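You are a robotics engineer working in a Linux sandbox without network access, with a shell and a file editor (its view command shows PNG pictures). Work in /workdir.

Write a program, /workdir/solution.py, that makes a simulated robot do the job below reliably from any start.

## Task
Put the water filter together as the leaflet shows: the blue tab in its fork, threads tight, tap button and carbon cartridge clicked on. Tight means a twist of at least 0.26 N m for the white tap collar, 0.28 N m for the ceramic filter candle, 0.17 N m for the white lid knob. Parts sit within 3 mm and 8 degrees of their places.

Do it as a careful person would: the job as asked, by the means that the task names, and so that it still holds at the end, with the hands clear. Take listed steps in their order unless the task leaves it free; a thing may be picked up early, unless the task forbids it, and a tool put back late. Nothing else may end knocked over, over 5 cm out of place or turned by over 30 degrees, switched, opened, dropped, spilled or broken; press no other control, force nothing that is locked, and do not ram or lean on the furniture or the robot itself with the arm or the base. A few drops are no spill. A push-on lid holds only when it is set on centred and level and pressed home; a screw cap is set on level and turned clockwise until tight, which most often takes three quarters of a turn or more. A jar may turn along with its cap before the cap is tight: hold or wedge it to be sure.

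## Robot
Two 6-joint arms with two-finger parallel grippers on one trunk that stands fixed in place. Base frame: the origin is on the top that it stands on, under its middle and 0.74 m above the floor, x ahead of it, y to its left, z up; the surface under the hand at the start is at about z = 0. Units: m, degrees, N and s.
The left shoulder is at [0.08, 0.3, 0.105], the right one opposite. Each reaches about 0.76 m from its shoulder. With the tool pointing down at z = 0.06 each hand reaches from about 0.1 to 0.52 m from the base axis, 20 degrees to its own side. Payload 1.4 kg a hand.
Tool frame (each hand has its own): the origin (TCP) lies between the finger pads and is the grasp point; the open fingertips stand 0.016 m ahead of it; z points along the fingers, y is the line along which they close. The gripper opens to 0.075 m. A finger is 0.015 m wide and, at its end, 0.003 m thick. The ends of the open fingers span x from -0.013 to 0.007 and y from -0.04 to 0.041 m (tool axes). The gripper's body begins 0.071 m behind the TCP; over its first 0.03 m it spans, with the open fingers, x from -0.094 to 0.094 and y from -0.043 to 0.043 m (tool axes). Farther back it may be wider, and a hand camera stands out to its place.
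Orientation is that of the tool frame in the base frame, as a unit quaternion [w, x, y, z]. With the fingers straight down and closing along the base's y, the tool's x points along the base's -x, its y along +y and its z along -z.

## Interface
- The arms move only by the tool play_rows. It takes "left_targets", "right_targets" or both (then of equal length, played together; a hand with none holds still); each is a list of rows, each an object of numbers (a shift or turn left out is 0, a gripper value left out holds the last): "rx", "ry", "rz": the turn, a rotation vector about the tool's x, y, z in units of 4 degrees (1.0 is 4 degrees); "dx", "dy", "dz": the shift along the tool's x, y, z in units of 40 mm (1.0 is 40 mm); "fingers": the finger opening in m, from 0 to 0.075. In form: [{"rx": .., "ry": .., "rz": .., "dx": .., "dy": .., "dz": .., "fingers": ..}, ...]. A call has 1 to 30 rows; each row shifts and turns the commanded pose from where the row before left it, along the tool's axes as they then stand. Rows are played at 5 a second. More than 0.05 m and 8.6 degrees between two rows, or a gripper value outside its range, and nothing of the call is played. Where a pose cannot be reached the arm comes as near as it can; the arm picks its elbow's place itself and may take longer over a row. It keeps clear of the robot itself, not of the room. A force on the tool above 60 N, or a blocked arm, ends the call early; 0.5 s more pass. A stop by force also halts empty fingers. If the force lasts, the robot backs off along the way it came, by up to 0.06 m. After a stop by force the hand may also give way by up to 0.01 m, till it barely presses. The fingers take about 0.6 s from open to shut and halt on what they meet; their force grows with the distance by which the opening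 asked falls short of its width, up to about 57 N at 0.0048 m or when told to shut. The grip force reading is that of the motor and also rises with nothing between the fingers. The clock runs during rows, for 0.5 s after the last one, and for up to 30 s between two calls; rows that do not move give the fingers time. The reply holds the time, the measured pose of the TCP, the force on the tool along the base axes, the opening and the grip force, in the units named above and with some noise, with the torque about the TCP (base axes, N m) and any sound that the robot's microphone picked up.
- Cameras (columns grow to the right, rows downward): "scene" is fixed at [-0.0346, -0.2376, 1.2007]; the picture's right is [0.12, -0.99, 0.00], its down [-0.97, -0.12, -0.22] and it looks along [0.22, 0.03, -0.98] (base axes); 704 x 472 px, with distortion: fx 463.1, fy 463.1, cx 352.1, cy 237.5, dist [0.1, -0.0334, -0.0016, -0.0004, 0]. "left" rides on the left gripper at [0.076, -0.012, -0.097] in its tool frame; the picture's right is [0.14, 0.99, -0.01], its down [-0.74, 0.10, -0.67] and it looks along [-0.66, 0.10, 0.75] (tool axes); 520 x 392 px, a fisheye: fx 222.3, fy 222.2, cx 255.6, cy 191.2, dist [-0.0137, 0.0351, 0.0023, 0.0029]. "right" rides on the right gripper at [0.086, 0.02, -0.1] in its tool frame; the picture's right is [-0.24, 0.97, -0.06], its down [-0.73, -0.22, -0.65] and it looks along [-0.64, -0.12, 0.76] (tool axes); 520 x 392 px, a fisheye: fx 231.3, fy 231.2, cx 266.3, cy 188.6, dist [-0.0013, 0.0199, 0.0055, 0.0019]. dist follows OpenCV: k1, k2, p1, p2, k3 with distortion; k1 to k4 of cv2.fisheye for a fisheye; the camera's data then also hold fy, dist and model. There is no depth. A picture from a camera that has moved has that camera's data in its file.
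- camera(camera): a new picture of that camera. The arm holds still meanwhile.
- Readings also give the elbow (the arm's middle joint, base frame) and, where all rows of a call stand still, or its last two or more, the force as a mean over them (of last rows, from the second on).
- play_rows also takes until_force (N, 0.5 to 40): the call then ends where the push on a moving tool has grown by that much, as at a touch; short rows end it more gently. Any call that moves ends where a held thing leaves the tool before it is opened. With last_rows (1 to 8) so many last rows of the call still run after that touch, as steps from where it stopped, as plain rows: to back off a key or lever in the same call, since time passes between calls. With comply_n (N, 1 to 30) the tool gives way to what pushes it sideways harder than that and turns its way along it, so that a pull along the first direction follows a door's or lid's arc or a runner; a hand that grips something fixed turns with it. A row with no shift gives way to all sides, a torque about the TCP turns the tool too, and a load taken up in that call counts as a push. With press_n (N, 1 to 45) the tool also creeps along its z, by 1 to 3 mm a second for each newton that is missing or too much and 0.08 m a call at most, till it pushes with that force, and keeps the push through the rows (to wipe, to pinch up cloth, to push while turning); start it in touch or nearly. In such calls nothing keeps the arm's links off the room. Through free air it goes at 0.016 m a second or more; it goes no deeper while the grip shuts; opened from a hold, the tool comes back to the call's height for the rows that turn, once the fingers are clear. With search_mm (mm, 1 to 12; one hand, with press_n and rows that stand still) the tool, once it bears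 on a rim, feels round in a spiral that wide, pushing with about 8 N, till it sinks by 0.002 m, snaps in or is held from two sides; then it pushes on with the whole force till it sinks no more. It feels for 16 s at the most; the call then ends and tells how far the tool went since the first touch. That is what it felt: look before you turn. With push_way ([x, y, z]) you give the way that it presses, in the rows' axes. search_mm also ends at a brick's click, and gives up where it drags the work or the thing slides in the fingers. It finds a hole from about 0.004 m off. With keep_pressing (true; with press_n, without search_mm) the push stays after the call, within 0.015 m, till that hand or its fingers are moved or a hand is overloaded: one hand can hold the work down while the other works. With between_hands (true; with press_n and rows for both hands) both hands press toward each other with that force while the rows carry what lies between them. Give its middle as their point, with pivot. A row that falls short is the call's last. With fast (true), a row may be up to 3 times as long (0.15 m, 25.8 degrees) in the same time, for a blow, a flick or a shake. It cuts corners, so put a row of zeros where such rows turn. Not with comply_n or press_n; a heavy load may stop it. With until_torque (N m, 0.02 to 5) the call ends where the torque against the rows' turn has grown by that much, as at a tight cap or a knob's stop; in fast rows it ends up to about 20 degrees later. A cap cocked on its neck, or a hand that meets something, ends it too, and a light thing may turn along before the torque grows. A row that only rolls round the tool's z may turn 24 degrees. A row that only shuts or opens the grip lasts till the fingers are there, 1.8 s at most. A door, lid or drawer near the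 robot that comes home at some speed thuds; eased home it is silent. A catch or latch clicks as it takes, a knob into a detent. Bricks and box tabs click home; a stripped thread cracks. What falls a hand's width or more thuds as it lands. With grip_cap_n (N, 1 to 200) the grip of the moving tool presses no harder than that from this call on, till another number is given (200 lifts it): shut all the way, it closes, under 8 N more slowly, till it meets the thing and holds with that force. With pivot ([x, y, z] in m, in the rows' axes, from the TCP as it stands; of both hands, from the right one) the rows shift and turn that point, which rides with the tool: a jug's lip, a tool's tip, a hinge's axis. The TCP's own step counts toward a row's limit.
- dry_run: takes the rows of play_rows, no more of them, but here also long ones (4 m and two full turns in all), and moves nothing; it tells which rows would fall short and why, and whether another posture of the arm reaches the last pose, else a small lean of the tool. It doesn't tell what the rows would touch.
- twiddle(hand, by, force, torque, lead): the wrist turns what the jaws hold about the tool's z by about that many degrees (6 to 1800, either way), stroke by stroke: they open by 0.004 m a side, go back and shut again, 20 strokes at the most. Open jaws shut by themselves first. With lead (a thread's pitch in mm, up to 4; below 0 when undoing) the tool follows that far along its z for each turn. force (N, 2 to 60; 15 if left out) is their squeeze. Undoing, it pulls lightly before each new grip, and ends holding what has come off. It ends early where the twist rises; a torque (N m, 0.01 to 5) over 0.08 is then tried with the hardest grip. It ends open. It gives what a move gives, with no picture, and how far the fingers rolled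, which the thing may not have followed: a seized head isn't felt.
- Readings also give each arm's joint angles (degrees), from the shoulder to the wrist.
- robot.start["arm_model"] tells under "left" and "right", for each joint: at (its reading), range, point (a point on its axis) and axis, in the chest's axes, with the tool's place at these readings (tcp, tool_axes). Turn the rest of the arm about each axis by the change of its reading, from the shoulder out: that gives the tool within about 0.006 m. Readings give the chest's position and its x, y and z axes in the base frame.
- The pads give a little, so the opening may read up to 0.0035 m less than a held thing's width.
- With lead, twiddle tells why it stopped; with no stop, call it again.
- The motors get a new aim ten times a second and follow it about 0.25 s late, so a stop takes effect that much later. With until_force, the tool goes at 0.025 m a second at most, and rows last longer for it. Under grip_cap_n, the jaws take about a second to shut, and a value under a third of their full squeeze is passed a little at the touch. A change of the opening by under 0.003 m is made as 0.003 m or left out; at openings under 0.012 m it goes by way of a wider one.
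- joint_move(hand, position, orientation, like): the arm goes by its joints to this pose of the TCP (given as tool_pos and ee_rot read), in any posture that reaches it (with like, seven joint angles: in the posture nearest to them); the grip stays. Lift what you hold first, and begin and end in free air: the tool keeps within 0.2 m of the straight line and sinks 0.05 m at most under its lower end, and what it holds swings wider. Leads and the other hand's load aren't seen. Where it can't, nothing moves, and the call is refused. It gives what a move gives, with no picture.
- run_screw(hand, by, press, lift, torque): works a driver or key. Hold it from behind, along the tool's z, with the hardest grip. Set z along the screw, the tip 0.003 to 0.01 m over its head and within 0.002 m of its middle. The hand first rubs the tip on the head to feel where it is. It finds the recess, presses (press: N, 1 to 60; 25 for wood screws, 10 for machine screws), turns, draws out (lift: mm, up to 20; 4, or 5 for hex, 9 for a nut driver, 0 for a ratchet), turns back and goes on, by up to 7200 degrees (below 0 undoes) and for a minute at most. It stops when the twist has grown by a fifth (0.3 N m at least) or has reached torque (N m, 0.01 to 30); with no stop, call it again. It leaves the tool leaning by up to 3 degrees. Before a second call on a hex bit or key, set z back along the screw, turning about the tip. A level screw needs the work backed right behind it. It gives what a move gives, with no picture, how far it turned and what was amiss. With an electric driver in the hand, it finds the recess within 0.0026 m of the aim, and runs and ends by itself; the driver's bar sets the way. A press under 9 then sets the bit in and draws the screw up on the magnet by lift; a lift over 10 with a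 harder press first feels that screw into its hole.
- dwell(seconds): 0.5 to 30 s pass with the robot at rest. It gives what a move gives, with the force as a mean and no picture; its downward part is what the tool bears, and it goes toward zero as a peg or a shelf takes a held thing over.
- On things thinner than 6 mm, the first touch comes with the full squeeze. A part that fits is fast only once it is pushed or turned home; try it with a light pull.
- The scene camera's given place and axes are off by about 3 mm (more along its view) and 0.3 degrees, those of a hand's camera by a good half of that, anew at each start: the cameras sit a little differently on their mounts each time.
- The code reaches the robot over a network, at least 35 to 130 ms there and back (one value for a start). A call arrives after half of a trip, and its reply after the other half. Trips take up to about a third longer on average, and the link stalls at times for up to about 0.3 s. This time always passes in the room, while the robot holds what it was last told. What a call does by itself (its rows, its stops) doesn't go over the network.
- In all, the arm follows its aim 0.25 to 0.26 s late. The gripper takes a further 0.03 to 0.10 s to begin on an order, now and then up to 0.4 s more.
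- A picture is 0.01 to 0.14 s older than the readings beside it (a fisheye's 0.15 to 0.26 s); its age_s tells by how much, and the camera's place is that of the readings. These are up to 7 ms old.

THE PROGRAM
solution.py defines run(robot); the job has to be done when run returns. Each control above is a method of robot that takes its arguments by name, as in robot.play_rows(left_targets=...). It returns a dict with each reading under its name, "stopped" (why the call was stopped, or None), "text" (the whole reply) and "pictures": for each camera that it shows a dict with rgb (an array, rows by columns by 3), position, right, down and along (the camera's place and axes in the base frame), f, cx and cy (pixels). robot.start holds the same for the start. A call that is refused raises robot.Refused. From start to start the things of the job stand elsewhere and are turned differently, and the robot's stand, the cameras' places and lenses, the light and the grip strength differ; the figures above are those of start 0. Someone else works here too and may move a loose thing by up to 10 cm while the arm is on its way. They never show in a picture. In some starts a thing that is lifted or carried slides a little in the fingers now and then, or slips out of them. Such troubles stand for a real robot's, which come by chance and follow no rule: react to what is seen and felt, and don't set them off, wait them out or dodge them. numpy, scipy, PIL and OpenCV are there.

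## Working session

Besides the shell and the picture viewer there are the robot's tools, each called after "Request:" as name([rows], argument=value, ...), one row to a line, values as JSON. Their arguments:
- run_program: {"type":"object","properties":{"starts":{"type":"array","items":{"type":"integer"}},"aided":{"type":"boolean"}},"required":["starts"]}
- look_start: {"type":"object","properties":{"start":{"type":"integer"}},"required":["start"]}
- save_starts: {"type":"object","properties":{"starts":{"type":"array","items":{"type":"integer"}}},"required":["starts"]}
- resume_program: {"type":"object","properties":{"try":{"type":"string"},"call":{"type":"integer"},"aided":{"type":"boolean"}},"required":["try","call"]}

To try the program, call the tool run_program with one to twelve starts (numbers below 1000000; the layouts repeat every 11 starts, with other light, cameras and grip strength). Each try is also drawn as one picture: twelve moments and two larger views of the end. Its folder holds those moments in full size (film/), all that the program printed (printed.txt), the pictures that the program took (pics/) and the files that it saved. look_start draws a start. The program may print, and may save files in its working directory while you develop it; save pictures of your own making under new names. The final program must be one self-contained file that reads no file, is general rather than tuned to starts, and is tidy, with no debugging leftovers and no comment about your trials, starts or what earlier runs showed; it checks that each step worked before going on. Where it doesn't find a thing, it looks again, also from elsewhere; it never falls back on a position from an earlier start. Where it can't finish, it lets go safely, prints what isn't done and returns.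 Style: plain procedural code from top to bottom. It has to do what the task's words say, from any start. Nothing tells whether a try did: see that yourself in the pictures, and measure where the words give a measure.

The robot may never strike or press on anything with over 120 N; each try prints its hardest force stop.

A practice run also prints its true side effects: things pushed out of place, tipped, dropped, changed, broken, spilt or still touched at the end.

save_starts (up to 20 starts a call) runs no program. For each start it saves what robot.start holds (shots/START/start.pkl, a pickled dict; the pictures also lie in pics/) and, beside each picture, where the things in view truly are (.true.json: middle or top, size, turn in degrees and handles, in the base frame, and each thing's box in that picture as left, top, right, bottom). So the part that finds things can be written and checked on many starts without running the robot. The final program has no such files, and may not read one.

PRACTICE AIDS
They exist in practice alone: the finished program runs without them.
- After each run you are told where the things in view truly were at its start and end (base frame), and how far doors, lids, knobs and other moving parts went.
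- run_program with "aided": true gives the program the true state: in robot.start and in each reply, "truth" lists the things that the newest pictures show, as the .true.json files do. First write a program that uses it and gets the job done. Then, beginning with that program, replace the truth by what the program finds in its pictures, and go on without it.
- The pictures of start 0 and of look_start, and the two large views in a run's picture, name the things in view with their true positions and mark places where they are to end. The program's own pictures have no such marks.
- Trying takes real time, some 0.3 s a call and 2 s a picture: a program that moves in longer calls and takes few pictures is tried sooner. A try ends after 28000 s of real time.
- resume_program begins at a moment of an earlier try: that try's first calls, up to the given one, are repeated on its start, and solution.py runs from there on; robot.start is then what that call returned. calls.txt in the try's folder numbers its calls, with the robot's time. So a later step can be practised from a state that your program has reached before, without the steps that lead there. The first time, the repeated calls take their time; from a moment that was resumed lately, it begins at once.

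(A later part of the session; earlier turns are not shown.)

```bash
cd /workdir && cat src/f_motion.py src/g_look.py src/j_hands.py
```

```text
# ---------------------------------------------------------------- keeping clear and moving

ROW_UNITS = {"dx": 40, "dy": 40, "dz": 40, "rx": 4, "ry": 4, "rz": 4}
ROOM = 22.0  # more clearance than this counts no further
UPPER_ARM, FOREARM = [box((-35, 35), (-40, 40), (-30, 300), 0)], [box((-35, 275), (-40, 40), (-30, 100), 0)]
WRIST_LINK = [box((-40, 35), (-35, 35), (-110, 0), 0)]
ARM_BALLS = [np.array([(x, 0, 60, 33) for x in (90, 130, 170, 210, 245)]), np.array([(0, 0, -40, 33)])]
STAND = [post(0, 0, 54, 50, -10), dict(box((-24, 24), (-24, 24), (0, 700)), clear=True)] + [
    dict(body, guarded=True) for y in (300, -300)
    for body in (post(64, y, 61, 112, -10), post(60, y, 46, 160), box((22, 102), (y - 106, y + 106), (-10, 57)))]


def arm_shape(arm):
    tool = true_tool(arm)
    parts = [placed(shape, pose) for shape, pose in zip((UPPER_ARM, FOREARM, WRIST_LINK), links(arm, arm.joints))]
    camera = box(*(arm.mount[:3, 3, None] + ((-65, 25), (-18, 18), (-25, 12))), 0)
    load = placed(arm.load.shape, arm.load.hold) if arm.load else []
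    return sum(parts, placed(gripper_shape(arm.opening) + [camera] + load, tool))


def other(arm):
    return cell.arms[arm.side > 0]


def standing():
    return [thing for thing in cell.things if not any(thing is arm.load for arm in cell.arms)]


def obstacles(without=None):
    """Everything on the table as one shape."""
    return sum((placed(thing.shape, thing.pose) for thing in standing() if thing is not without), STAND + cell.clutter)


def clearance(arm, joints, opening, around, carried=None):
    """For each set of joint angles, how near the arm and the points it carries come to the shape around."""
    tools = true_tool(arm, joints)
    groups = [(tools, gripper_balls(opening, arm.mount[:3, 3])), *zip(links(arm, joints)[1:3], ARM_BALLS)]
    if carried is not None:
        groups.append((tools, np.c_[carried, np.zeros(len(carried))]))
    points = np.concatenate([apply(poses, balls[:, :3]) for poses, balls in groups], 1)
    radii = np.concatenate([balls[:, 3] for _, balls in groups])
    over_table = points[..., 2] - cell.errors[TABLE] + 10 * (radii == 0)
    return np.minimum((np.minimum(distances(around, points), over_table) - radii).min(1), ROOM)


def skin(shape):
    """Points that outline a shape for keeping it clear of others."""
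    spacing = max(8.0, shape[0]["high"][0] / 4)
    points = np.concatenate([outline(shape, np.array(eye), spacing / 1e4)[0] for eye in ((1e4, 0, 0), (0, 1e4, 0))])
    return points[np.unique(np.round(points / spacing * 1.5), axis=0, return_index=True)[1]]


def row(offset=(0.0,), fingers=None):
    """The row for this shift and turn; with fingers, also for that opening."""
    values = {key: float(value / unit) for key, unit, value in zip(ROW_UNITS, ROW_UNITS.values(), offset)}
    return values if fingers is None else dict(values, fingers=float(np.clip(fingers, 0, 75)) / 1000)


def play(arm, rows, **options):
    """Plays the rows. Tells whether a force or torque ended them early."""
    arm.strain = 0.0
    for first in range(0, len(rows), 30):
        try:
            note(cell.robot.play_rows(**{arm.name + "_targets": rows[first:first + 30]}, **options))
        except cell.robot.Refused as refusal:
            raise Trouble(f"a move was refused ({refusal})")
        if arm.load and "left the tool" in str(cell.reply["stopped"]):
            kind, arm.load = arm.load.kind, None
            raise Lost(f"the {kind} slipped out of the fingers")
        if cell.reply["stopped"]:
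            return True
    return False


def rows_through(arm, joints, brisk=False, pace=1.0):
    """Rows from the tool's reading through the poses of these joint readings; brisk ones skip some."""
    if joint_margin(joints).min() < -1:
        raise Trouble(f"the {arm.name} arm does not reach there")

    def length(a, b):
        step = offset_of(inv(a) @ b)
        return max(norm(step[:3]) / 47, norm(step[3:]) / 8.3) / pace

    poses, here, rows = links(arm, joints)[3], links(arm, arm.joints + arm.strain)[3], []
    for i, pose in enumerate(poses):
        if brisk and i + 1 < len(poses) and length(here, poses[i + 1]) < 1:
            continue
        step, count = offset_of(inv(here) @ pose), int(length(here, pose)) + 1
        for k in range(count):
            rows.append(row(offset_of(inv(nudge(step * k / count)) @ nudge(step * (k + 1) / count))))
        here = pose
    return rows


def line(start, goal, stride):
    """Poses on the straight way to goal, at most stride apart."""
    step = offset_of(inv(start) @ goal)
    count = int(max(norm(step[:3]) / stride, norm(step[3:]) / min(stride / 2, 6))) + 1
    return np.array([start @ nudge(step * k / count) for k in range(1, count + 1)])


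def move(arm, goal, stride=15.0, rest=1, **options):
    """Moves the tool straight to goal, then rests for so many rows."""
    rows = rows_through(arm, joints_for(arm, line(true_tool(arm), goal, stride)))
    return play(arm, rows + [row()] * rest, **options)


def settle(arm, goal, within=0.5):
    """Moves to goal and corrects what the soft joints fell short by."""
    for _ in range(3):
        error = offset_of(inv(true_tool(arm)) @ goal)
        if norm(error[:3]) < within and norm(error[3:]) < 1:
            return
        move(arm, goal)


def rise(arm, height):
    """Straight up by this height, or as far as the arm gets. A hand that has pressed needs a second go."""
    goal = shift(z=height) @ true_tool(arm)
    for _ in range(2):
        joints = joints_for(arm, line(true_tool(arm), goal, 15.0))
        joints = joints[np.cumprod(joint_margin(joints) > 0.5) > 0]
        if len(joints) and goal[2, 3] - true_tool(arm)[2, 3] > min(5, height / 2):
            play(arm, rows_through(arm, joints))


def hop(arm, goal):
    """Goes to a near goal from above. All joints come in the same way each time, so their friction and play repeat."""
    up, over, down = joints_for(arm, np.array([shift(z=9) @ true_tool(arm), shift(z=9) @ goal, goal]))
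    swung = np.clip([up, over + (0.8, 0, 0, 0, 2, 1.5), over, down], LOW, HIGH)
    play(arm, rows_through(arm, swung[[0, 1, 1, 2, 3, 3]]))


def easing(arm):
    """Rows that end a push."""
    return rows_through(arm, np.array([arm.joints] * 3)) if np.any(arm.strain) else []


def set_fingers(arm, opening, rows=4, **options):
    play(arm, easing(arm) + [row(fingers=opening)] * rows, **options)


def way_to(arm, goal):
    """Joint readings along a free way to the goal's, by way of up to two points above its ends."""
    around = obstacles() + arm_shape(other(arm))
    carried = apply(arm.load.hold, skin(arm.load.shape)) if arm.load else None
    ends = np.array([arm.joints, goal])
    end_points, end_gaps = true_tool(arm, ends)[:, :3, 3], clearance(arm, ends, arm.opening, around, carried)

    def leg(a, b, stride=4):
        return np.linspace(a, b, int(np.abs(b - a) @ (1, 1, 0.7, 0.5, 0.4, 0.3) / stride) + 2)[1:]

    def spare(a, b):
        joints = leg(a, b)
        away = norm(true_tool(arm, joints)[:, None, :3, 3] - end_points)
        wanted = np.minimum((end_gaps - 2 + 0.15 * away).min(1), ROOM - 2)
        return (clearance(arm, joints, arm.opening, around, carried) - wanted).min()

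    rng, near = np.random.default_rng(0), [[end] for end in ends]
    tried = {}
    for scatter in (0, 0.4, 0.7, 1.0, 1.3, 1.3):
        for end, points in zip(ends, near):
            raised = end + scatter * rng.normal((0, -22, -8, 0, 0, 0), (8, 14, 18, 18, 8, 20), (6, 6))
            points += [q for q in np.clip(raised, LOW + 3, HIGH - 3) if scatter and spare(end, q) > 0]
        pairs = [(i, j) for i in range(len(near[0])) for j in range(len(near[1])) if (i, j) not in tried]
        pairs.sort(key=lambda p: norm(np.diff([ends[0], near[0][p[0]], near[1][p[1]], ends[1]], axis=0)).sum())
        for i, j in pairs[:14]:
            tried[i, j] = spare(near[0][i], near[1][j])
            if tried[i, j] > 0:
                corners = [ends[0], near[0][i], near[1][j], ends[1]]
                return np.concatenate([leg(a, b, 1) for a, b in zip(corners, corners[1:])])
    raise Trouble(f"no free way for the {arm.name} arm")


def travel(arm, goal, opening=None):
    """Takes the tool through free air to the goal pose; an empty hand takes on this opening there."""
    joints = joints_for(arm, goal)
    if joint_margin(joints) < 0:
        raise Trouble(f"the {arm.name} arm does not reach there")
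    stopped = play(arm, rows_through(arm, way_to(arm, joints), brisk=True) + [row(fingers=opening)] * 2)
    if stopped or norm(true_tool(arm)[:3, 3] - goal[:3, 3]) > 20:
        raise Trouble(f"the {arm.name} arm was stopped on its way")


def barred(arm, goal):
    """Asks the robot whether its own body bars the straight way to the goal, and bears that in mind."""
    joints = joints_for(arm, line(true_tool(arm), goal, 15.0))
    answer = cell.robot.dry_run(**{arm.name + "_targets": rows_through(arm, joints)})["text"]
    short = max(map(float, re.findall(r"short by ([0-9.]+) m", answer)), default=0.0) > 0.0
    arm.shunned += [(joints[-1], 7, np.inf)] * short
    return short


def tool_at(point, heading, tilt):
    """The tool pose at a point, with level jaws; the fingers lean from straight down toward the heading."""
    return shift(*point) @ spin("z", heading) @ spin("y", -tilt) @ DOWN


def park(arm):
    """Takes the arm high and to its own side."""
    goal = arm.foot @ spin("z", 55 * arm.side) @ tool_at((290, 0, 260), 0, 40)
    if norm(true_tool(arm)[:3, 3] - goal[:3, 3]) > 30:
        travel(arm, goal)


# ---------------------------------------------------------------- looking with a hand's camera

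LEAST, GOOD = 0.3, 0.5  # the agreement of a thing's edges at which it counts as seen, and as well seen


def snap(arm):
    """A view from the hand's camera, placed where the filter expects it."""
    view = prepare(cell.robot.camera(camera=arm.name)["pictures"][arm.name])
    view.arm, view.joints = arm, joints_of(arm, view.pose @ inv(arm.bracket))
    forget(slice(arm.block.stop - 6, arm.block.stop), PLAY_DOUBT)
    view.pose = true_tool(arm, view.joints) @ arm.mount
    return view


def screen_for(view, thing):
    """What may hide the thing from the view: the hands, their loads and the other things."""
    arm, tool = view.arm, view.pose @ inv(view.arm.mount)
    screen = placed(gripper_shape(arm.opening), tool) + arm_shape(other(arm))
    if arm.load and arm.load is not thing:
        screen += placed(arm.load.shape, tool @ arm.load.hold)
    return sum((placed(it.shape, it.pose) for it in standing() if it is not thing and norm((it.pose - tool)[:3, 3]) < 400), screen)


def watch(thing, doubt):
    """Makes a loose thing the one in view, its place known only to within doubt."""
    cell.watched = thing
    forget(THING, [doubt, doubt, doubt * (1.0 if thing.lying else 0.6)])


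def corrected(thing, change):
    """The thing's pose after this change of the filter's state."""
    x, y, turn = change[BASE] if thing is cell.base else change[THING] * (thing is cell.watched)
    place = thing.pose[:3, 3]
    return (shift(*place + (x, y, change[TABLE])) @ spin("z", turn) @ shift(*-place) @ thing.pose
            @ grow(1 + change[SIZE] / 100))


def coloured(view, kind, pose, screen):
    """Whether the seal shows red at this pose, or a washer black; their edges alone are easily mistaken."""
    if kind not in ("seal", "washer"):
        return True
    points = apply(pose, circle(12.8, 4.6, 24))
    seen = ~hidden(screen, points, view.pose[:3, 3])
    red, green, blue = sample(view.rgb, to_pixels(view, apply(inv(view.pose), points))[None])[0].T
    return (seen & (red > 1.4 * np.maximum(green, blue) if kind == "seal" else green < 0.4)).sum() > 0.7 * seen.sum()


def best_fit(view, thing, pose, spreads):
    """Fits the thing with wider and wider spreads, till one fits well. Gives the fit and its spread's number."""
    screen, best, most = screen_for(view, thing), (None, None), 0.0
    for number, spread in enumerate(spreads):
        found = fit(view, thing.face, pose, spread, screen)
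        merit = found.score - 0.007 * found.values @ found.values - 0.07 * number
        if found.score > LEAST + 0.05 * number and merit > max(most, LEAST - 0.1):
            best, most = ((found, number), merit) if coloured(view, thing.kind, found.pose, screen) else (best, most)
        if most > GOOD - 0.04:
            break
    return best


def locate(view, thing):
    """Fits a thing that rests on the table, and lets the filter learn from it. Gives the fit, or None."""
    forget(LOOKS, np.array([20, 30, 30]) / thing.face[0]["high"][0])
    arm, before = view.arm, cell.errors.copy()

    def seen(camera, where):
        return grow(1 / size_of(where)) @ inv(camera) @ where

    def expected(errors):
        size, *leans = errors[LOOKS]
        where = corrected(thing, errors - before) @ nudge([0, 0, 0, *leans, 0]) @ grow(1 + size / 100)
        return seen(true_tool(arm, view.joints, errors) @ arm.mount, where)

    back, place = inv(expected(before)), BASE if thing is cell.base else THING
    slopes = slopes_of(lambda errors: offset_of(back @ expected(errors)), before)
    slacks = [np.array([1, 1, 0.5]) * slack for slack in ((0, 4, 14) if thing is cell.base else (0, 14))]
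    spreads = [np.linalg.cholesky(slopes @ cell.doubt @ slopes.T + slopes[:, place] * slack ** 2 @ slopes[:, place].T)
               for slack in slacks]
    found, number = best_fit(view, thing, thing.pose, spreads)
    if not found:
        return None
    loosen(place, slacks[number])
    gain = cell.doubt @ slopes.T @ inv(spreads[number].T)
    measured = offset_of(back @ seen(view.pose, found.pose))
    for _ in range(3):
        missing = measured - offset_of(back @ expected(cell.errors))
        cell.errors = cell.errors + gain @ np.linalg.solve(spreads[number], missing)
    cell.doubt = cell.doubt - gain @ (np.eye(6) - found.doubt) @ gain.T
    view.pose = true_tool(arm, view.joints) @ arm.mount
    change = cell.errors - before
    growth = grow(1 + change[SIZE] / 100)
    cell.size *= growth[0, 0]
    for it in cell.things:
        it.pose, it.hold, it.grasped = corrected(it, change), it.hold @ growth, it.grasped @ growth
    return found


def see_base(arm):
    """Takes a picture and finds the filter in it. Gives the view."""
    view = snap(arm)
    if not locate(view, cell.base):
        raise Lost("the filter's base is not where it was seen")
    return view


def check_hold(view):
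    """Fits the hand's load and notes how it sits in the fingers; it may have slid since it was grasped."""
    arm, thing = view.arm, view.arm.load
    tool = view.pose @ inv(arm.mount)
    axes, grip = thing.grasped[:3, :3].T / size_of(thing.grasped), apply(inv(thing.grasped), (0, 0, 6))
    ray = grip - apply(inv(thing.grasped), arm.mount[:3, 3])
    seeming = np.r_[ray * 0.25 / thing.face[0]["high"][0], 0, 0, 0]
    spreads = []
    for slide in (1.0, 3.5):
        turns = axes * (1.0, 2.5 * slide, 1.0)
        spreads.append(np.c_[np.block([[axes * (1.2 * slide, 0.6, 1.2 * slide), np.cross(grip, np.radians(turns.T)).T],
                                       [np.zeros((3, 3)), turns]]), seeming])
    spec = PARTS[thing.kind]
    squash = np.diag([1, np.clip(arm.opening / (spec.width * cell.size - 0.5), 0.5, 1) ** spec.flat, 1, 1])  # rubber gives
    found, number = best_fit(view, thing, tool @ squash @ thing.grasped, spreads)
    if found:
        thing.hold = thing.grasped @ nudge(spreads[number][:, :6] @ found.values[:6])
        thing.grasped = thing.hold if number else thing.grasped
    return found


def new_thing(kind, pose, lying=False):
    """shape: all its bodies; face: those that it is recognised by; hold: its pose in the tool's axes while held."""
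    cell.count += 1
    return SimpleNamespace(number=cell.count, kind=kind, shape=SHAPES[kind], face=SHAPES[kind], pose=pose, lying=lying,
                           hold=np.eye(4), grasped=np.eye(4), stopovers=0, fast=False)


def calibrate(arm):
    """Looks at the base from several sides, so that the filter knows the arm's errors there."""
    park(other(arm))
    for swing, tilt, back, side in ((0, 35, 50, 0), (30, 20, 70, 50), (-35, 45, 40, -50), (0, 50, 130, 0), (0, 25, 20, 0)):
        middle = cell.base.pose[:3, 3]
        heading = bearing(middle - arm.foot[:3, 3]) + swing * arm.side
        back += max(norm(middle - arm.foot[:3, 3]) - 520, 0)
        point = apply(shift(*middle) @ spin("z", heading), (-back, side * arm.side, 185))
        goals = np.array([tool_at(point, heading, tilt + more) for more in (0, 10, 20, 30)])
        good = merits(arm, goals, (0,), arm.opening, obstacles()) > 12
        if good.any():
            travel(arm, goals[good][0])
            see_base(arm)
    arm.calibrated = True


# ---------------------------------------------------------------- picking up and setting down

STIFFNESS = np.radians([350, 350, 350, 15, 15, 12]) * 1000  # of the joints, in N mm a degree


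def push_way(arm, way=-UP):
    """This direction of the room in the axes of the arm's rows."""
    here, there = links(arm, joints_for(arm, np.array([shift(*way * step) @ true_tool(arm) for step in (0, 10)])))[3]
    step = (inv(here) @ there)[:3, 3]
    return (step / norm(step)).tolist()


def press(arm, force, rows):
    """Goes down till the hand pushes with this light force. Gives how far it sank."""
    before = true_tool(arm)[2, 3]
    play(arm, [row()] * rows, press_n=force, push_way=push_way(arm))
    return before - true_tool(arm)[2, 3]


def strain(arm, joints, point, force):
    """By how much the soft joints give at these readings, when the hand pushes on the point with this force."""
    held = apply(inv(true_tool(arm, joints)), point)
    return np.degrees(force @ slopes_of(lambda q: apply(true_tool(arm, q), held), joints)) / STIFFNESS


def bear(arm, point, force, turns, way=-UP, **options):
    """Pushes squarely on the point while the hand swings round it through these turns; the push stays on.
    The joints are sent on by as much as they give. Tells whether a torque ended the swing."""
    joints = joints_for(arm, shift(*point) @ spin("z", np.array(turns, float)) @ shift(*-point) @ true_tool(arm))
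    strained = np.clip([q + strain(arm, q, point, force * way / norm(way)) for q in joints], LOW, HIGH)
    stopped = play(arm, rows_through(arm, strained), press_n=force - 2.5, push_way=push_way(arm, way), **options)
    arm.strain = 0.0 if stopped else strained[-1] - joints[-1]
    return stopped


def lower(arm, goal, force=4):
    """Lets the hand down gently to the goal's height, or till it rests. Gives how far above the goal it ends."""
    for _ in range(6):
        left = true_tool(arm)[2, 3] - goal[2, 3]
        rows = int(np.clip(left / 2 + 3, 4, 30))
        sunk = press(arm, force, rows)
        if left - sunk < 0.5 or sunk < 0.2 * rows:
            break
    return true_tool(arm)[2, 3] - goal[2, 3]


def grip(arm, kind, askew=False):
    set_fingers(arm, 0, 4, grip_cap_n=PARTS[kind].squeeze)
    if not (-19 if PARTS[kind].flat else -7) < arm.opening - PARTS[kind].width * cell.size < (22 if askew else 4):
        raise Trouble(f"the fingers missed the {kind}")


def go_above(thing, plan):
    """Takes the hand above its grasp, by eye. Tells whether the plan still holds there."""
    arm, planned = plan.arm, thing.pose

    def above(height):
        return shift(z=height) @ grasp_of(thing.kind, thing.pose, plan.pick, plan.tilt, plan.way)

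    park(other(arm))
    travel(arm, above(HOVER), open_width(thing.kind, plan.way))
    watch(thing, 8)
    for _ in range(4):
        if not locate(snap(arm), thing):
            cell.things.remove(thing)
            cell.mistaken.append(thing)
            raise Lost(f"the {thing.kind} is not where it was seen")
        off = offset_of(inv(planned) @ thing.pose)
        if norm(off[:3]) > (16 if plan.merit > 20 else 6) or norm(off[3:]) > 8:
            return False
        if norm(true_tool(arm)[:2, 3] - above(0)[:2, 3]) < 4:
            break
        move(arm, above(HOVER * 0.8))
    return not barred(arm, above(0))


def take(thing, plan):
    """Goes down on the thing from above it, grips it and lifts it. For a flat thing, the fingers feel for the table."""
    arm, spec = plan.arm, PARTS[thing.kind]
    aim = grasp = grasp_of(thing.kind, thing.pose, plan.pick, plan.tilt, plan.way)
    if spec.flat:
        move(arm, shift(z=4) @ grasp, 8.0)
        aim = shift(z=lower(arm, shift(z=-6) @ grasp, 3) - 6) @ grasp
        if norm((true_tool(arm) - aim)[:3, 3]) > 1.2:
            hop(arm, aim)
    else:
        move(arm, grasp, 8.0)
        settle(arm, grasp, 0.8)
    off = offset_of(inv(true_tool(arm)) @ aim)
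    thing.hold = nudge(off * (1, 0, 1, 0, 1, 0)) @ inv(grasp) @ thing.pose @ spin("z", plan.pick)
    thing.grasped = thing.hold = thing.hold @ spin("z", -plan.pick * (thing.kind == "deck"))
    grip(arm, thing.kind, plan.way % 180)
    arm.load = thing
    rise(arm, HOVER)
    if not holds(arm):
        raise Lost(f"the {thing.kind} did not come along")


def holds(arm):
    """Whether the hand still has its load. A thin wall is not felt between the fingers, so it has to show."""
    spec = arm.load and PARTS[arm.load.kind]
    if spec and not (check_hold(snap(arm)) if spec.aside else arm.opening > 0.3 * spec.width):
        arm.load = None
    return bool(arm.load)


def let_go(arm, height=HOVER):
    set_fingers(arm, arm.opening + 13, 3)
    arm.load = None
    rise(arm, height)


def set_down(arm, pose, turn):
    """Sets the load down on the table at this pose, with the hand at this turn round it."""
    thing = arm.load
    for _ in range(2):
        goal = pose @ spin("z", turn * (thing.kind != "deck")) @ inv(thing.hold)
        travel(arm, shift(z=25) @ goal)
        before = thing.hold
        check_hold(snap(arm))
        if norm(offset_of(inv(before) @ thing.hold)) < 4:
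            break
    lower(arm, shift(z=-5) @ goal)
    thing.pose, thing.stopovers = pose, thing.stopovers + 1
    let_go(arm)
    watch(thing, 12 if thing.lying else 3)
    locate(snap(arm), thing)


def fetch(kind, goal):
    """Picks up a part of this kind so that it can be put at the goal, by way of a stopover if need be."""
    for _ in range(12):
        if not any(thing.kind == kind for thing in cell.things):
            raise Lost(f"no {kind} is to be seen")
        thing, plan, stopover = next_carry(kind, goal)
        if stopover is None and not plan.arm.calibrated:
            calibrate(plan.arm)
        if go_above(thing, plan):
            take(thing, plan)
            if stopover is None:
                return plan
            set_down(plan.arm, stopover, plan.put)
    raise Trouble(f"the {kind} cannot be picked up")
```

```bash
cd /workdir && cat src/i_plan.py src/d_shapes.py; cat dev/hooks.py; cat exp/full.py
```

```text
# ---------------------------------------------------------------- choosing an arm and a grasp

def part(seat, rim, caught, height, depth, width, tilts, squeeze, aside=0.0):
    """seat: its height in the filter; rim: the height that it has to clear on its way down; caught: it has gone
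    in when it is this near its seat. The fingers pinch it at this height, depth beyond the tool's point, where it
    has this width, with this squeeze, so far aside of its axis; tilts: the hand's least, best and greatest tilt."""
    return SimpleNamespace(seat=seat, rim=rim, caught=caught, height=height, depth=depth, width=width, squeeze=squeeze,
                           tilts=np.arange(tilts[0], tilts[2] + 1.0, 4), tilt=tilts[1], aside=aside, flat=height < 5)


PARTS = {
    "seal": part(71.5, 88.7, 17, 4.3, 13, 29.8, (4, 20, 40), 8),
    "spindle": part(53.2, 88.7, 28, 50, 8, 9.6, (0, 20, 52), 25),
    "collar": part(77.8, 113.4, 16.3, 11, 10, 31.6, (0, 20, 40), 40),
    "button": part(104, 113.4, 7, 8, 10, 26.8, (0, 20, 40), 40),
    "mineral": part(46.5, 51.3, 2.7, 36, 11, 24.8, (-8, 10, 32), 30),
    "carbon": part(76.6, 85.8, 11.5, 18, 7, 53.6, (-8, 10, 32), 40),
    "deck": part(112.9, 127.5, 2.5, 33, 6, 16.8, (12, 30, 60), 57),
    "washer": part(132.2, 152, 11, 4.3, 13, 33.6, (8, 25, 44), 7),
    "candle": part(138, 154.2, 13, 55, 4, 37.4, (58, 64, 86), 40),
    "candle's top": part(138, 231, 0, 90, 8, 28.4, (20, 45, 68), 57),
    "sleeve": part(131.3, 231, 70, 55, 6, 45.8, (32, 45, 68), 8),
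    "tank": part(125.2, 231, 2.7, 107, 7, 2.1, (36, 55, 72), 57, 82.3),
    "lid": part(234.7, 241.6, 2.7, 29, 10, 23, (24, 40, 60), 57),
    "knob": part(269.8, 281.2, 11, 21, 8, 34.6, (28, 45, 60), 40),
}
TURNS = np.arange(-180.0, 180.0, 10.0)
ROLLS = np.array([0.0, -12, 12, -24, 24])  # the turns of a grasp round a candle that lies
HOVER = 36.0  # the hand looks at a thing from this far above its grasp


def grasp_of(kind, pose, turn, tilt, way=0):
    """The tool pose for this grasp; a stack of them for an array of turns.
    way: how the hand is turned against a candle that lies; 180 takes the other side of the tank's wall."""
    spec, lying = PARTS[kind], lean(pose) > 45
    height = spec.height + np.clip(tilt - 48, 0, 7) * (kind in ("deck", "lid"))  # keeps the camera off the table
    pinch = pose @ shift(z=height) @ spin("x", 0 if spec.aside else way) @ spin("z", turn)
    pinch = pinch @ shift(y=-spec.aside if way else spec.aside) @ grow(1 / size_of(pose))
    toward_corner = 0.35 * spec.depth * np.clip(tilt / (45 if spec.flat else 15), -1, 1)
    hand = pinch @ spin("y", -tilt) @ DOWN @ shift(-toward_corner, 0, -spec.depth)
    hand[..., :3, 3] -= lying * np.abs(turn)[..., None] / 3.2 * hand[..., :3, 2]
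    return hand


def open_width(kind, way=0):
    return min(PARTS[kind].width * cell.size + (30 if way % 180 else 16), 75.0)


def merits(arm, tools, lifts, opening, around):
    """How good each tool pose is, reached from so far above; -inf where it does not do."""
    joints = np.array([joints_for(arm, shift(z=lift) @ tools) for lift in lifts])
    margin = joint_margin(joints).min(0)
    able, gap = margin > 2, np.full(margin.shape, ROOM)
    for level in joints:
        if able.any():
            gap[able] = np.minimum(gap[able], clearance(arm, level[able], opening, around))
            able &= gap > 1.5
    merit = np.minimum(gap, 12) + 0.6 * np.minimum(margin, 14) - 0.025 * norm(joints[0, ..., 4:] - (90, 0))
    for posture, within, cost in arm.shunned:
        merit -= np.where(np.abs(joints[0] - posture).max(-1) < within, cost, 0)
    return np.where(able, merit, -np.inf)


def stroke_merits(merit):
    """For each turn (last axis), how good the clockwise stroke that begins there is, and how far it can go."""
    following = np.minimum.accumulate([np.roll(merit, k, -1) for k in range(13)])
    worth = np.moveaxis(np.minimum(following, 3 * following - 26), 0, -1)[..., 3:] + 1.2 * np.arange(3, 13) - 12
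    return worth.max(-1), 10.0 * (worth.argmax(-1) + 3)


def grasps(thing, pose, lifts, tilts, ways, turns):
    """The merits of the grasps of the thing at this pose, by arm, way, tilt and turn."""
    around, found = obstacles(thing), []
    for way in ways:
        tools = np.array([grasp_of(thing.kind, pose, turns, tilt, way) for tilt in tilts])
        found.append([merits(arm, tools, lifts, open_width(thing.kind, way), around) - 5 * bool(way % 180) for arm in cell.arms])
    return np.swapaxes(found, 0, 1) - 0.15 * np.abs(turns) * (lean(pose) > 45)


def choices(thing, seated=False):
    """The tilts, ways and turns with which the thing may be picked up; fewer if it is to be seated with that grasp."""
    spec = PARTS[thing.kind]
    tilts = spec.tilts if seated else np.arange(46.0, 135, 6) if thing.lying else np.r_[-40.0:48:4, 48:65:2]
    ways = (0, 180) if spec.aside else (0, 180, 24, -24, 156, 204) if thing.lying and not seated else (0,)
    return tilts, ways, ROLLS if thing.lying else TURNS


def planner(thing, known, seated):
    """A function that gives the best plan to carry the thing with one grasp between the known pose and another.
    With seated, the known pose is the thing's seat and ends the way; else it is where the way begins."""
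    spec, (tilts, ways, pick_turns) = PARTS[thing.kind], choices(thing, seated)
    put_turns = ROLLS[:1] if thing.lying and not seated else TURNS
    top = (spec.rim - spec.seat) * cell.size + 14
    lifts = (top, top + 10) if thing.kind == "seal" else (3, top / 2, top)  # the seal is let go on top of the neck
    at_known = grasps(thing, known, lifts if seated else (0, HOVER), tilts, ways, put_turns if seated else pick_turns)
    at_known, strokes = stroke_merits(at_known) if seated and thing.kind in TWISTS else (at_known, None)
    able = at_known > -np.inf
    some = np.ix_((0, 1), able.any((0, 2, 3)), able.any((0, 1, 3)))
    ways, tilts, at_known = np.array(ways)[some[1].ravel()], tilts[some[2].ravel()], at_known[some]

    def plan(pose):
        at_pose = grasps(thing, pose, (0, HOVER), tilts, ways, pick_turns if seated else put_turns)
        picks, puts = (at_pose, at_known) if seated else (at_known, at_pose)
        pick, put = picks[..., :, None], puts[..., None, :]
        merit = np.minimum(pick, put) + 0.2 * pick + 0.5 * put - 0.12 * np.abs(tilts - spec.tilt)[:, None, None]
        if thing.kind == "deck":
            merit = np.where(np.eye(len(TURNS), dtype=bool), merit, -np.inf)
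        arm, way, tilt, i, j = np.unravel_index(merit.argmax(), merit.shape)
        if merit.max() > -np.inf:
            return SimpleNamespace(arm=cell.arms[arm], way=ways[way], tilt=tilts[tilt], pick=pick_turns[i], put=put_turns[j],
                                   stroke=strokes is not None and strokes[some][arm, way, tilt, j], merit=merit.max())

    return plan if able.any() else lambda pose: None


def free_places(thing, away_from=()):
    """Poses on the bare table where the thing could be set down: between the arms, or away from these things."""
    radius = (50 if thing.lying else 100 if thing.kind == "deck" else thing.shape[0]["high"][0]) * cell.size
    bare = cv2.distanceTransform(np.uint8(cell.bare), cv2.DIST_L2, 5)[::10, ::10] * PITCH
    places = MAP[::10, ::10] + cell.errors[TABLE] * UP
    others = [it for it in cell.things if it is not thing]
    gaps = [norm(places[..., :2] - footprint(it)[0]) - footprint(it)[1] - 30 * (it.lying or it is cell.base) for it in others]
    room = np.min([bare] + gaps + [distances(STAND, places + 20 * UP, 200.0)], 0) - radius
    reach = np.max([norm(places - arm.foot[:3, 3]) for arm in cell.arms], 0)
    reach = -np.min([norm(places - it.pose[:3, 3]) for it in away_from], 0).clip(0, 400) if away_from else reach
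    merit = np.where((room > 14) & (places[..., 0] > 120), np.minimum(room, 60) - 0.3 * reach, -np.inf)
    while merit.max() > -np.inf:
        place = places[np.unravel_index(merit.argmax(), merit.shape)]
        merit[norm(places - place) < 55] = -np.inf
        for turn in range(0, 360, 45) if thing.lying or thing.kind == "deck" else (0,):
            yield shift(*place) @ spin("z", turn) @ grow(cell.size) @ (LYING if thing.lying else np.eye(4))


def stopovers(thing, to_seat):
    """Ways to the seat by a place where the thing is set down: each its merit, the thing, the first plan and that place."""
    from_here, best = planner(thing, thing.pose, False), -np.inf
    for count, pose in enumerate(free_places(thing)):
        first = from_here(pose)
        second = first and to_seat(pose)
        if second:
            merit = 0.6 * min(first.merit, second.merit) + 0.2 * (first.merit + second.merit) - 8
            best = max(best, merit)
            yield merit, thing, first, pose
        if count > 200 or best + count / 6 > 20:
            break


def clearing(thing):
    """The move of a neighbour that is in the way of the hand: that neighbour, the plan and its new place; or None."""
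    def ease():
        return max(grasps(thing, thing.pose, (0, HOVER), *choices(thing)).max(), 0)

    hindered, others = ease(), [it for it in cell.things if it is not thing and it is not cell.base and not it.stopovers]
    for neighbour in sorted(others, key=lambda it: norm(footprint(it)[0] - footprint(thing)[0]) - footprint(it)[1])[:4]:
        cell.things.remove(neighbour)
        helps = ease() > hindered + 4
        cell.things.append(neighbour)
        from_here = helps and planner(neighbour, neighbour.pose, False)
        for pose in free_places(neighbour, (thing, cell.base)) if helps else ():
            if (plan := from_here(pose)) and plan.merit > 20:
                return neighbour, plan, pose


def next_carry(kind, goal):
    """The best next move to get a part of this kind to the goal: a thing, the plan and the stopover if there is one.
    Parts that are hard to get at are fetched out first, while the filter is still low."""
    ways = []
    for thing in [thing for thing in cell.things if thing.kind == kind]:
        to_seat = planner(thing, goal, True)
        options = [(plan.merit, thing, plan, None) for plan in [to_seat(thing.pose)] if plan]
        if thing.stopovers < 3 and not (options and options[0][0] > 15):
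            options += stopovers(thing, to_seat)
        if all(way[2].merit < 8 for way in options) and (way := clearing(thing)):
            return way
        ways += sorted(options, key=lambda way: way[0])[-1:]
    if not ways:
        raise Trouble(f"no hand can bring the {kind} to its place")
    return max(ways, key=lambda way: way[0] + 100 * (way[3] is not None and way[2].merit < 18))[1:]


def best_hand(tools, tilts, lifts, opening, strokes):
    """The best arm, tilt and turn for work at the tool poses tools(turn, tilt), and how far it can turn from there."""
    found, around = [], obstacles(cell.base) + placed(cell.built, cell.base.pose)
    for arm in cell.arms:
        near = norm(true_tool(arm)[:3, 3] - tools(0, tilts[0])[:3, 3]) < 120
        merit = merits(arm, np.array([tools(TURNS, tilt) for tilt in tilts]), lifts, opening, around)
        merit, stroke = stroke_merits(merit) if strokes else (merit, np.zeros(merit.shape))
        merit += 5 * near - 0.1 * np.abs(np.array(tilts) - 20)[:, None]
        i, j = np.unravel_index(merit.argmax(), merit.shape)
        found.append((merit[i, j], arm, tilts[i], TURNS[j], stroke[i, j]))
    best = max(found, key=lambda each: each[0])
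    if best[0] == -np.inf:
        raise Trouble("no hand gets there")
    return best[1:]


def seat_of(kind, stud=0):
    """Where a part belongs, in the base's axes."""
    if kind in ("seal", "spindle", "collar", "button"):
        return shift(0, TAP_Y, PARTS[kind].seat)
    if kind in ("washer", "candle", "sleeve"):
        return shift(*cell.studs[stud], PARTS[kind].seat)
    return shift(z=PARTS[kind].seat)


# ---------------------------------------------------------------- the parts and the gripper

TAP_Y = -124.1
STUDS = [(45.1 * np.cos(a), 45.1 * np.sin(a)) for a in np.radians([60, 180, 300])]
TAP = [lathe([(5.4, 88.5, 1), (10.4, 88.5, 1), (10.4, 71.8, 0.5), (14.8, 71.8, 1), (14.8, 38.1, 1), (4.5, 38.1, 0),
              (4.5, 22, 0.5), (0, 22, 0), (0, 50, 0), (5.4, 50, 0)], 0, TAP_Y)]
SHAPES = {
    "base": [lathe([(0, 44.5, 0), (28.1, 44.5, 0.5), (28.1, 51.1, 1), (32.4, 51.1, 0.5), (32.4, 44.5, 1), (84.5, 44.5, 0),
                    (88.5, 0, 1), (0, 0, 0)]),
             lathe([(82, 119.6, 0), (83.8, 119.6, 0), (83.8, 44.5, 0), (82, 44.5, 0)], clear=True),
             box((-9, 9), (-111, -83), (44, 62), 0), box((83.4, 103), (-16.4, 16.4), (102.3, 117.1)),
             box((89.6, 103), (11.8, 16.4), (117.1, 127)), box((89.6, 103), (-16.4, -11.8), (117.1, 127))] + TAP,
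    "spindle": [lathe([(0, 60.2, 0), (3.6, 60.2, 1), (4.8, 58.6, 0.5), (4.8, 38, 0.5), (9.3, 38, 1), (9.3, 35.5, 0.5),
                       (4.8, 35.5, 0), (4.8, 1, 1), (0, 0, 0)])],
    "seal": [lathe([(10.8, 4.6, 1), (14.9, 4.6, 1), (14.9, 0, 1), (10.8, 0, 1)])],
    "collar": [lathe([(5.2, 20.3, 1), (15.8, 20.3, 1), (15.8, 0, 1), (10.8, 0, 0), (10.8, 16, 0), (5.2, 16, 0)])],
    "button": [lathe([(0, 18, 0), (7, 17, 0), (13.4, 14.6, 1), (13.4, 0, 1), (0, 0, 0)])],
    "mineral": [lathe([(0, 39.3, 0), (11, 39.3, 0), (12.4, 38, 1), (12.4, 30.6, 0.5), (27.3, 30.6, 1), (27.3, 26.2, 1),
                       (27.3, 4.9, 1), (27.3, 0, 1), (0, 0, 0)])],
    "carbon": [lathe([(0, 29.6, 0), (24.5, 29.6, 0), (26.8, 28.4, 1), (26.8, 4.9, 1), (27.2, 0, 1), (0, 0, 0)])],
    "deck": [lathe([(0, 44.1, 0), (8.5, 44.1, 1), (8.5, 19.8, 1), (77.8, 19.8, 0), (79.9, 17.7, 0.7), (79.9, 12.6, 0.3),
                    (87, 12.4, 0.3), (87, 7.2, 1), (80, 7.2, 0), (80, 0, 0), (0, 0, 0)]),
             box((86, 110.8), (-10.3, 10.3), (8.2, 11.8))] + [post(x, y, 5, 38.1, 19.8) for x, y in STUDS],
    "washer": [lathe([(5.9, 4.5, 1), (16.8, 4.5, 1), (16.8, 0, 1), (5.9, 0, 1)])],
    "candle": [lathe([(0, 92.8, 0), (12.7, 92.8, 0), (14.2, 91.3, 1), (14.2, 78.2, 1), (18.8, 71.6, 0), (18.8, 15.7, 1),
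                      (18.9, 0, 1), (5.3, 0, 1), (5.3, 14, 0), (0, 14, 0)])],
    "sleeve": [lathe([(20.2, 69, 1), (22.9, 69, 1), (22.9, 62.3, 1), (22.9, 6, 1), (22.9, 0, 1), (20.2, 0, 0)])],
    "tank": [lathe([(81.7, 116, 0), (83.8, 116, 0), (83.8, 0, 0), (81.7, 0, 0)], clear=True)],
    "lid": [lathe([(0, 46.8, 0), (2, 46.8, 1), (3, 45.8, 0), (3, 35.3, 1), (11.4, 35.3, 1), (11.4, 20.5, 1),
                   (87, 12.2, 1), (87, 7, 1), (80, 7, 0), (80, 0, 0), (0, 0, 0)])],
    "knob": [lathe([(0, 28.7, 0), (12.8, 28.7, 0.3), (17, 25.4, 1), (17, 17.5, 0.5), (14.3, 15.3, 0.5), (11.5, 15.3, 0),
                    (11.5, 0, 1), (0, 0, 0)])],
}
FINGER_RIDGE = np.array([(-45.5, 1.7, -31.2), (-4.9, -0.5, 13.2), (6.5, 0.0, 15.4), (7.0, 2.2, 14.8),
                         (7.0, 7.15, -12.4), (7.0, 21.2, -46.0)])


def gripper_shape(opening):
    tip = [(-7, 0.3, 16.5), (8, 0.3, 16.5), (-7, 3, 16.5), (8, 3, 16.5),
           (-31, 0.3, -12), (8, 0.3, -12), (-31, 8.5, -12), (8, 8.5, -12)]
    root = tip[4:] + [(-58, 0.5, -38), (-95, 1, -50), (-95, 25, -50), (8, 25, -50),
                      (-95, 1, -72), (8, 1, -72), (-95, 25, -72), (8, 25, -72)]
    fingers = [hull([(x, side * (y + opening / 2), z) for x, y, z in corners], 0)
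               for side in (1, -1) for corners in (tip, root)]
    return fingers + [box((-96, 13), (-52, 52), (-97, -62), 0), box((-76, -12), (-33, 33), (-200, -97), 0)]


def gripper_balls(opening, camera):
    """Balls (x, y, z, radius) that outline the hand."""
    balls = []
    for z in (15, 10, 4, -3, -11, -20, -29, -39, -50, -62):
        back, thick = np.interp(z, (-50, -39, 0, 15), (-94, -53, -18, -5)), np.interp(z, (-50, -12, 15), (25, 7, 3))
        for x in np.linspace(back, 7, int((7 - back) / (6 - z / 7)) + 2):
            balls += [(x, side * (opening / 2 + y), z, 0) for side in (1, -1) for y in (0, thick)[x not in (back, 7):]]
    balls += [(x, y, -80, 19) for x in (-79, -54, -29, -4) for y in (-35, -12, 12, 35)]
    balls += [(-44, 0, z, 33) for z in (-115, -140, -165)]
    return np.array(balls + [(x, camera[1], -105, 10) for x in (15, 35, 55)] + [(*camera + (7, 0, -8), 24)])


def finger_edges(opening):
    points, ways = [], []
    for side in (1, -1):
        ridge = (FINGER_RIDGE + (0, opening / 2, 0)) * (1, side, 1)
        for a, b in zip(ridge, ridge[1:]):
            count = int(norm(b - a) / 3 + 0.6)
            points += [a + (b - a) * (k + 0.5) / count for k in range(count)]
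            ways += [(b - a) / norm(b - a)] * count
    return np.array(points), np.array(ways), np.ones(len(points))


# ================================================================ DEV HOOKS
import pickle,json,sys,time
np.set_printoptions(precision=1,suppress=True,linewidth=200)
NAMES={'filter base':'base','red tap seal':'seal','tap spindle':'spindle','mineral stone cartridge':'mineral','candle deck':'deck','black rubber washer':'washer','blue mesh sleeve':'sleeve','clear upper tank':'tank','blue filter lid':'lid','white tap collar':'collar','blue tap button':'button','black carbon cartridge':'carbon','ceramic filter candle':'candle','white lid knob':'knob'}
DEV=SimpleNamespace(crops=[],tags=[],n=0,truth=[],fits=[],spent={},calls=0,t0=time.time())
def P(*a):
    print(f"[{DEV.calls}|{cell.reply.get('time_s',0):.0f}]",*[round(x,2) if isinstance(x,(float,np.floating)) else x for x in a])
def dev_crop(v,items,size=300,margin=12):
    px=[project(v,Q,e[0],e[1])[0] for Q,e in items if len(e[0])] or [np.zeros((1,2))];al=np.concatenate(px);al=al[sample(v.valid,al[None])[0]>0]
    if len(al)<3: al=np.array([[0,0],v.valid.shape[::-1]])
    c=(al.max(0)+al.min(0))/2;r=(al.max(0)-al.min(0)).max()/2+margin;z=size/2/r
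    M=np.array([[-z,0,z*c[0]+size/2],[0,-z,z*c[1]+size/2]]) if v.model=='fisheye' else np.array([[z,0,-z*c[0]+size/2],[0,z,-z*c[1]+size/2]])
    im=cv2.warpAffine(np.clip(v.rgb*190,0,255).astype(np.uint8),M,(size,size),flags=cv2.INTER_CUBIC)
    for p in px:
        for u in p@M[:,:2].T+M[:,2]: cv2.circle(im,tuple(np.round(np.clip(u,-999,999)*8).astype(int).tolist()),6,(255,0,0),-1,cv2.LINE_AA,3)
    return im
_fit=fit
def fit(view,shape,pose,spread,screen):
    f=_fit(view,shape,pose,spread,screen)
    if view.model=='fisheye':
        who=sys._getframe(1).f_code.co_name
        im=dev_crop(view,[(f.pose,visible_edges(view,shape,f.pose,screen))])
        cv2.putText(im,f"{len(DEV.crops)} c{DEV.calls} {who[:8]} {f.score:.2f} v{norm(f.values):.1f}",(2,12),0,0.42,(255,255,0),1)
        DEV.crops.append(im)
        DEV.fits.append(dict(call=DEV.calls,pic=DEV.n,cam=view.pose.copy(),shape=shape,pose=pose,spread=spread,screen=screen,found=f,who=sys._getframe(2).f_code.co_name if who=='best_fit' else who,truth=DEV.truth))
    return f
def dev_save():
    for k in range(0,len(DEV.crops),20):
        ims=DEV.crops[k:k+20];W=np.zeros((300*((len(ims)+4)//5),1500,3),np.uint8)
        for i,im in enumerate(ims): W[i//5*300:i//5*300+300,i%5*300:i%5*300+300]=im
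        cv2.imwrite(f'fits{k//20:02d}.jpg',W[:,:,::-1],[cv2.IMWRITE_JPEG_QUALITY,88])
class Spy:
    def __init__(s,r): s.r=r;s.start=r.start;s.Refused=r.Refused;DEV.truth=r.start.get('truth',[])
    def __getattr__(s,k):
        def call(**kw):
            DEV.calls+=1;t=time.time();t1=cell.reply['time_s'] if hasattr(cell,'reply') else 0;out=getattr(s.r,k)(**kw)
            key=k+('+press' if 'press_n' in kw else '')+('+load' if any(a.load for a in cell.arms) and k!='camera' else '');e=DEV.spent.setdefault(key,[0,0,0]);e[0]+=1;e[1]+=time.time()-t;e[2]+=out.get('time_s',t1)-t1
            if out.get('truth'): DEV.truth=out['truth']
            DEV.n+=k=='camera'
            odd=[l for l in out['text'].split('\n') if l.strip() and not l.startswith(('time_s','left_','right_','left joints','right joints','chest ','stops so','every row'))]
            odd+=[f'{q}={out[q]}' for q in out if q not in('stopped','text','truth','pictures') and not q.startswith(('time_s','left','right','chest ','stop','every row'))]
            if k!='camera' and (odd or out['stopped']): P('  >>',(' | '.join(odd) or out['stopped']).replace("; the commanded pose now lies on the row's line, as far along as the tool got",'')[:330])
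            return out
        return call
def truth(kind):
    return [(np.array(t['centre'])*1000,t['tilt'],t['yaw'],t['foot_top_z']) for t in DEV.truth if NAMES.get(t['name'])==kind]
def the(kind): return [t for t in cell.things if t.kind==kind][0]
def keep(name='state.pkl',**more):
    pickle.dump({k:v for k,v in vars(cell).items() if k not in('robot','reply')}|{'dev':dict(calls=DEV.calls,truth=DEV.truth,**more)},open(f'{name}','wb'));P('KEPT',name)
def restore(robot,path):
    vars(cell).update(pickle.load(open('/workdir/runs/'+path,'rb')));cell.robot=robot;note(robot.start);DEV.calls=cell.dev['calls'];DEV.truth=DEV.truth or cell.dev['truth'];return cell.dev
def brief(x):
    if isinstance(x,SimpleNamespace):
        if hasattr(x,'merit'): return f'plan({x.arm.name} w{x.way} t{x.tilt:.0f} {x.pick:.0f}>{x.put:.0f} s{x.stroke} m{x.merit:.0f})'
        if hasattr(x,'score'): return f'fit({x.score:.2f} v{norm(x.values):.1f})'
        if hasattr(x,'kind'): return f'{x.kind}{x.pose[:3,3].round()}'
        return getattr(x,'name','view')
    if isinstance(x,np.ndarray): return str((x[:3,3] if x.shape==(4,4) else x).round(1)) if x.size<17 else 'arr'
    if isinstance(x,(float,np.floating)): return f'{x:.1f}'
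    if isinstance(x,(tuple,list)): return '('+' '.join(map(brief,x))+')'
    return 'fn' if callable(x) else str(x)[:30]
def trace(name,extra=None):
    f=globals()[name]
    def g(*a,**k):
        out=f(*a,**k);P(name,*[brief(x) for x in a],*[f'{q}={brief(v)}' for q,v in k.items()],'->',brief(out),*([extra(*a)] if extra else []));return out
    globals()[name]=g
def arm_state(arm,*a): return f'F{arm.force} T{np.round(arm.torque,2).tolist()} o{arm.opening:.1f} z{true_tool(arm)[2,3]:.1f}'
def base_truth():
    t=truth('base')
    if not t: return ''
    return f'base est {cell.base.pose[:3,3]} {bearing(cell.base.pose[:3,0]):.1f} size {cell.size:.3f} true {t[0][0]} tilt {t[0][1]} yaw {t[0][2]} {t[0][3]}'
for _n,_e in (('next_carry',None),('go_above',None),('lower',arm_state),('grip',arm_state),('barred',None),('best_hand',None),('seat_check',None),('set_down',None),('calibrate',lambda a:base_truth()),
              ('check_hold',lambda v:f'slid {offset_of(inv(v.arm.load.grasped)@v.arm.load.hold)}'),
              ('survey',lambda *a:f'missing {[k for k in MARKS if missing(k)]}')): trace(_n,_e)
_run=globals().get('run')
def run(robot):
    import traceback
    real=sys.stdout;sys.stdout=open('log.txt','w',buffering=1)
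    try: experiment(Spy(robot))
    except Exception as e:
        traceback.print_exc(file=sys.stdout);print(repr(e)[:100],file=real)
    finally:
        pickle.dump(DEV.fits,open('fits.pkl','wb'))
        dev_save();print('real',round(time.time()-DEV.t0),'cpu',round(time.process_time()),{k:[round(x) for x in e] for k,e in DEV.spent.items()})
def steps(first,last):
    for i in range(first,last):
        P('=== STEP',i,STEPS[i]);do_step(*STEPS[i]);P(base_truth(),truth(STEPS[i][0]));keep(f's{i+1}.pkl')
_place=place
def place(kind,seat):
    out=_place(kind,seat)
    keep(f'p{len(cell.fitted)}.pkl',arm=out.name)
    return out
trace('off_seat');trace('felt_side')
_see_base=see_base
def see_base(arm):
    v=_see_base(arm);fr=sys._getframe(1)
    if fr.f_code.co_name=='screw':
        kind,seat=fr.f_locals['kind'],fr.f_locals['seat']
        f=_fit(v,SHAPES[kind],cell.base.pose@seat,[0.7,0.7,4,3,3,0.01],screen_for(v,cell.base)+placed(cell.built,cell.base.pose))
        P('  part',round(f.score,2),offset_of(inv(cell.base.pose@seat)@f.pose)[:5],'base',cell.base.pose[:3,3],round(bearing(cell.base.pose[:3,0]),1),[(t[0].tolist(),t[2]) for t in truth('deck')+[x for x in truth(kind) if x[0][2]>70]])
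    return v
_bear=bear
def bear(arm,point,force,turns,*a,**k):
    t=true_tool(arm);out=_bear(arm,point,force,turns,*a,**k)
    P('  bear',force,round(turns[-1],1),'moved',apply(true_tool(arm)@inv(t),point)-point,offset_of(true_tool(arm)@inv(t))[3:],arm_state(arm),np.round(arm.strain,0) if force>10 else '')
    return out
import os
START=int(os.getcwd().split('start')[-1]) if 'start' in os.getcwd() else -1
for _k,_s in SHAPES.items():
    for _i,_b in enumerate(_s): _b['id']=(_k,_i)
_peck=peck
def peck(arm,seat):
    _peck(arm,seat)
    P('IN by readings',offset_of(inv(cell.base.pose@seat)@true_tool(arm)@arm.load.hold))
    if DEV.more: off_seat(arm,seat)
DEV.more=True
def experiment(robot):
    import traceback
    begin(robot);failed=[]
    for i,(kind,stud) in enumerate(STEPS):
        if kind in('collar','button') and 'spindle' in failed or kind=='button' and 'collar' in failed or kind=='carbon' and 'mineral' in failed: continue
        try: steps(i,i+1)
        except Exception as e:
            failed.append(kind);P('FAILED',kind,repr(e))
            if not isinstance(e,Trouble): traceback.print_exc(file=sys.stdout)
            if kind in WIDE or len(failed)>3: break
            if any(a.load for a in cell.arms): recover(kind)
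            else:
                for a in cell.arms: set_fingers(a,60);rise(a,50)
            cell.loose=None;show_on_filter()
    P('END failed',failed)
    for arm in cell.arms: park(arm)
ATTEMPTS=3;DEV.more=False
```

```bash
cd /workdir && grep -n "^\[18[0-9]\|^\[19[0-3]" runs/056_start0/log.txt | grep -v "stops so\|in reach" | cut -c1-420 | head -30; sed -n 186,194p runs/056_start0/calls.txt | cut -c1-400; ls runs/056_start0 | head -60
```

```text
104:[189|364] calibrate left -> None base est [ 425.9 -190.9    1.8] -88.3 size 0.995 true [ 396. -199.   64.] tilt 0 yaw -88.0 [0.0, 0.129]
186 361.0 s play_rows
187 361.1 s camera
188 363.7 s play_rows
189 363.8 s camera
190 365.6 s play_rows
191 366.8 s play_rows
192 368.2 s play_rows
193 369.6 s play_rows
194 371.2 s play_rows
calls.txt
film
film.png
fits.pkl
fits00.jpg
fits01.jpg
fits02.jpg
fits03.jpg
fits04.jpg
fits05.jpg
fits06.jpg
fits07.jpg
log.txt
p0.pkl
p1.pkl
p2.pkl
p3.pkl
p4.pkl
p5.pkl
p6.pkl
pics
printed.txt
s1.pkl
s2.pkl
s3.pkl
s4.pkl
s5.pkl
s6.pkl
solution.py
```

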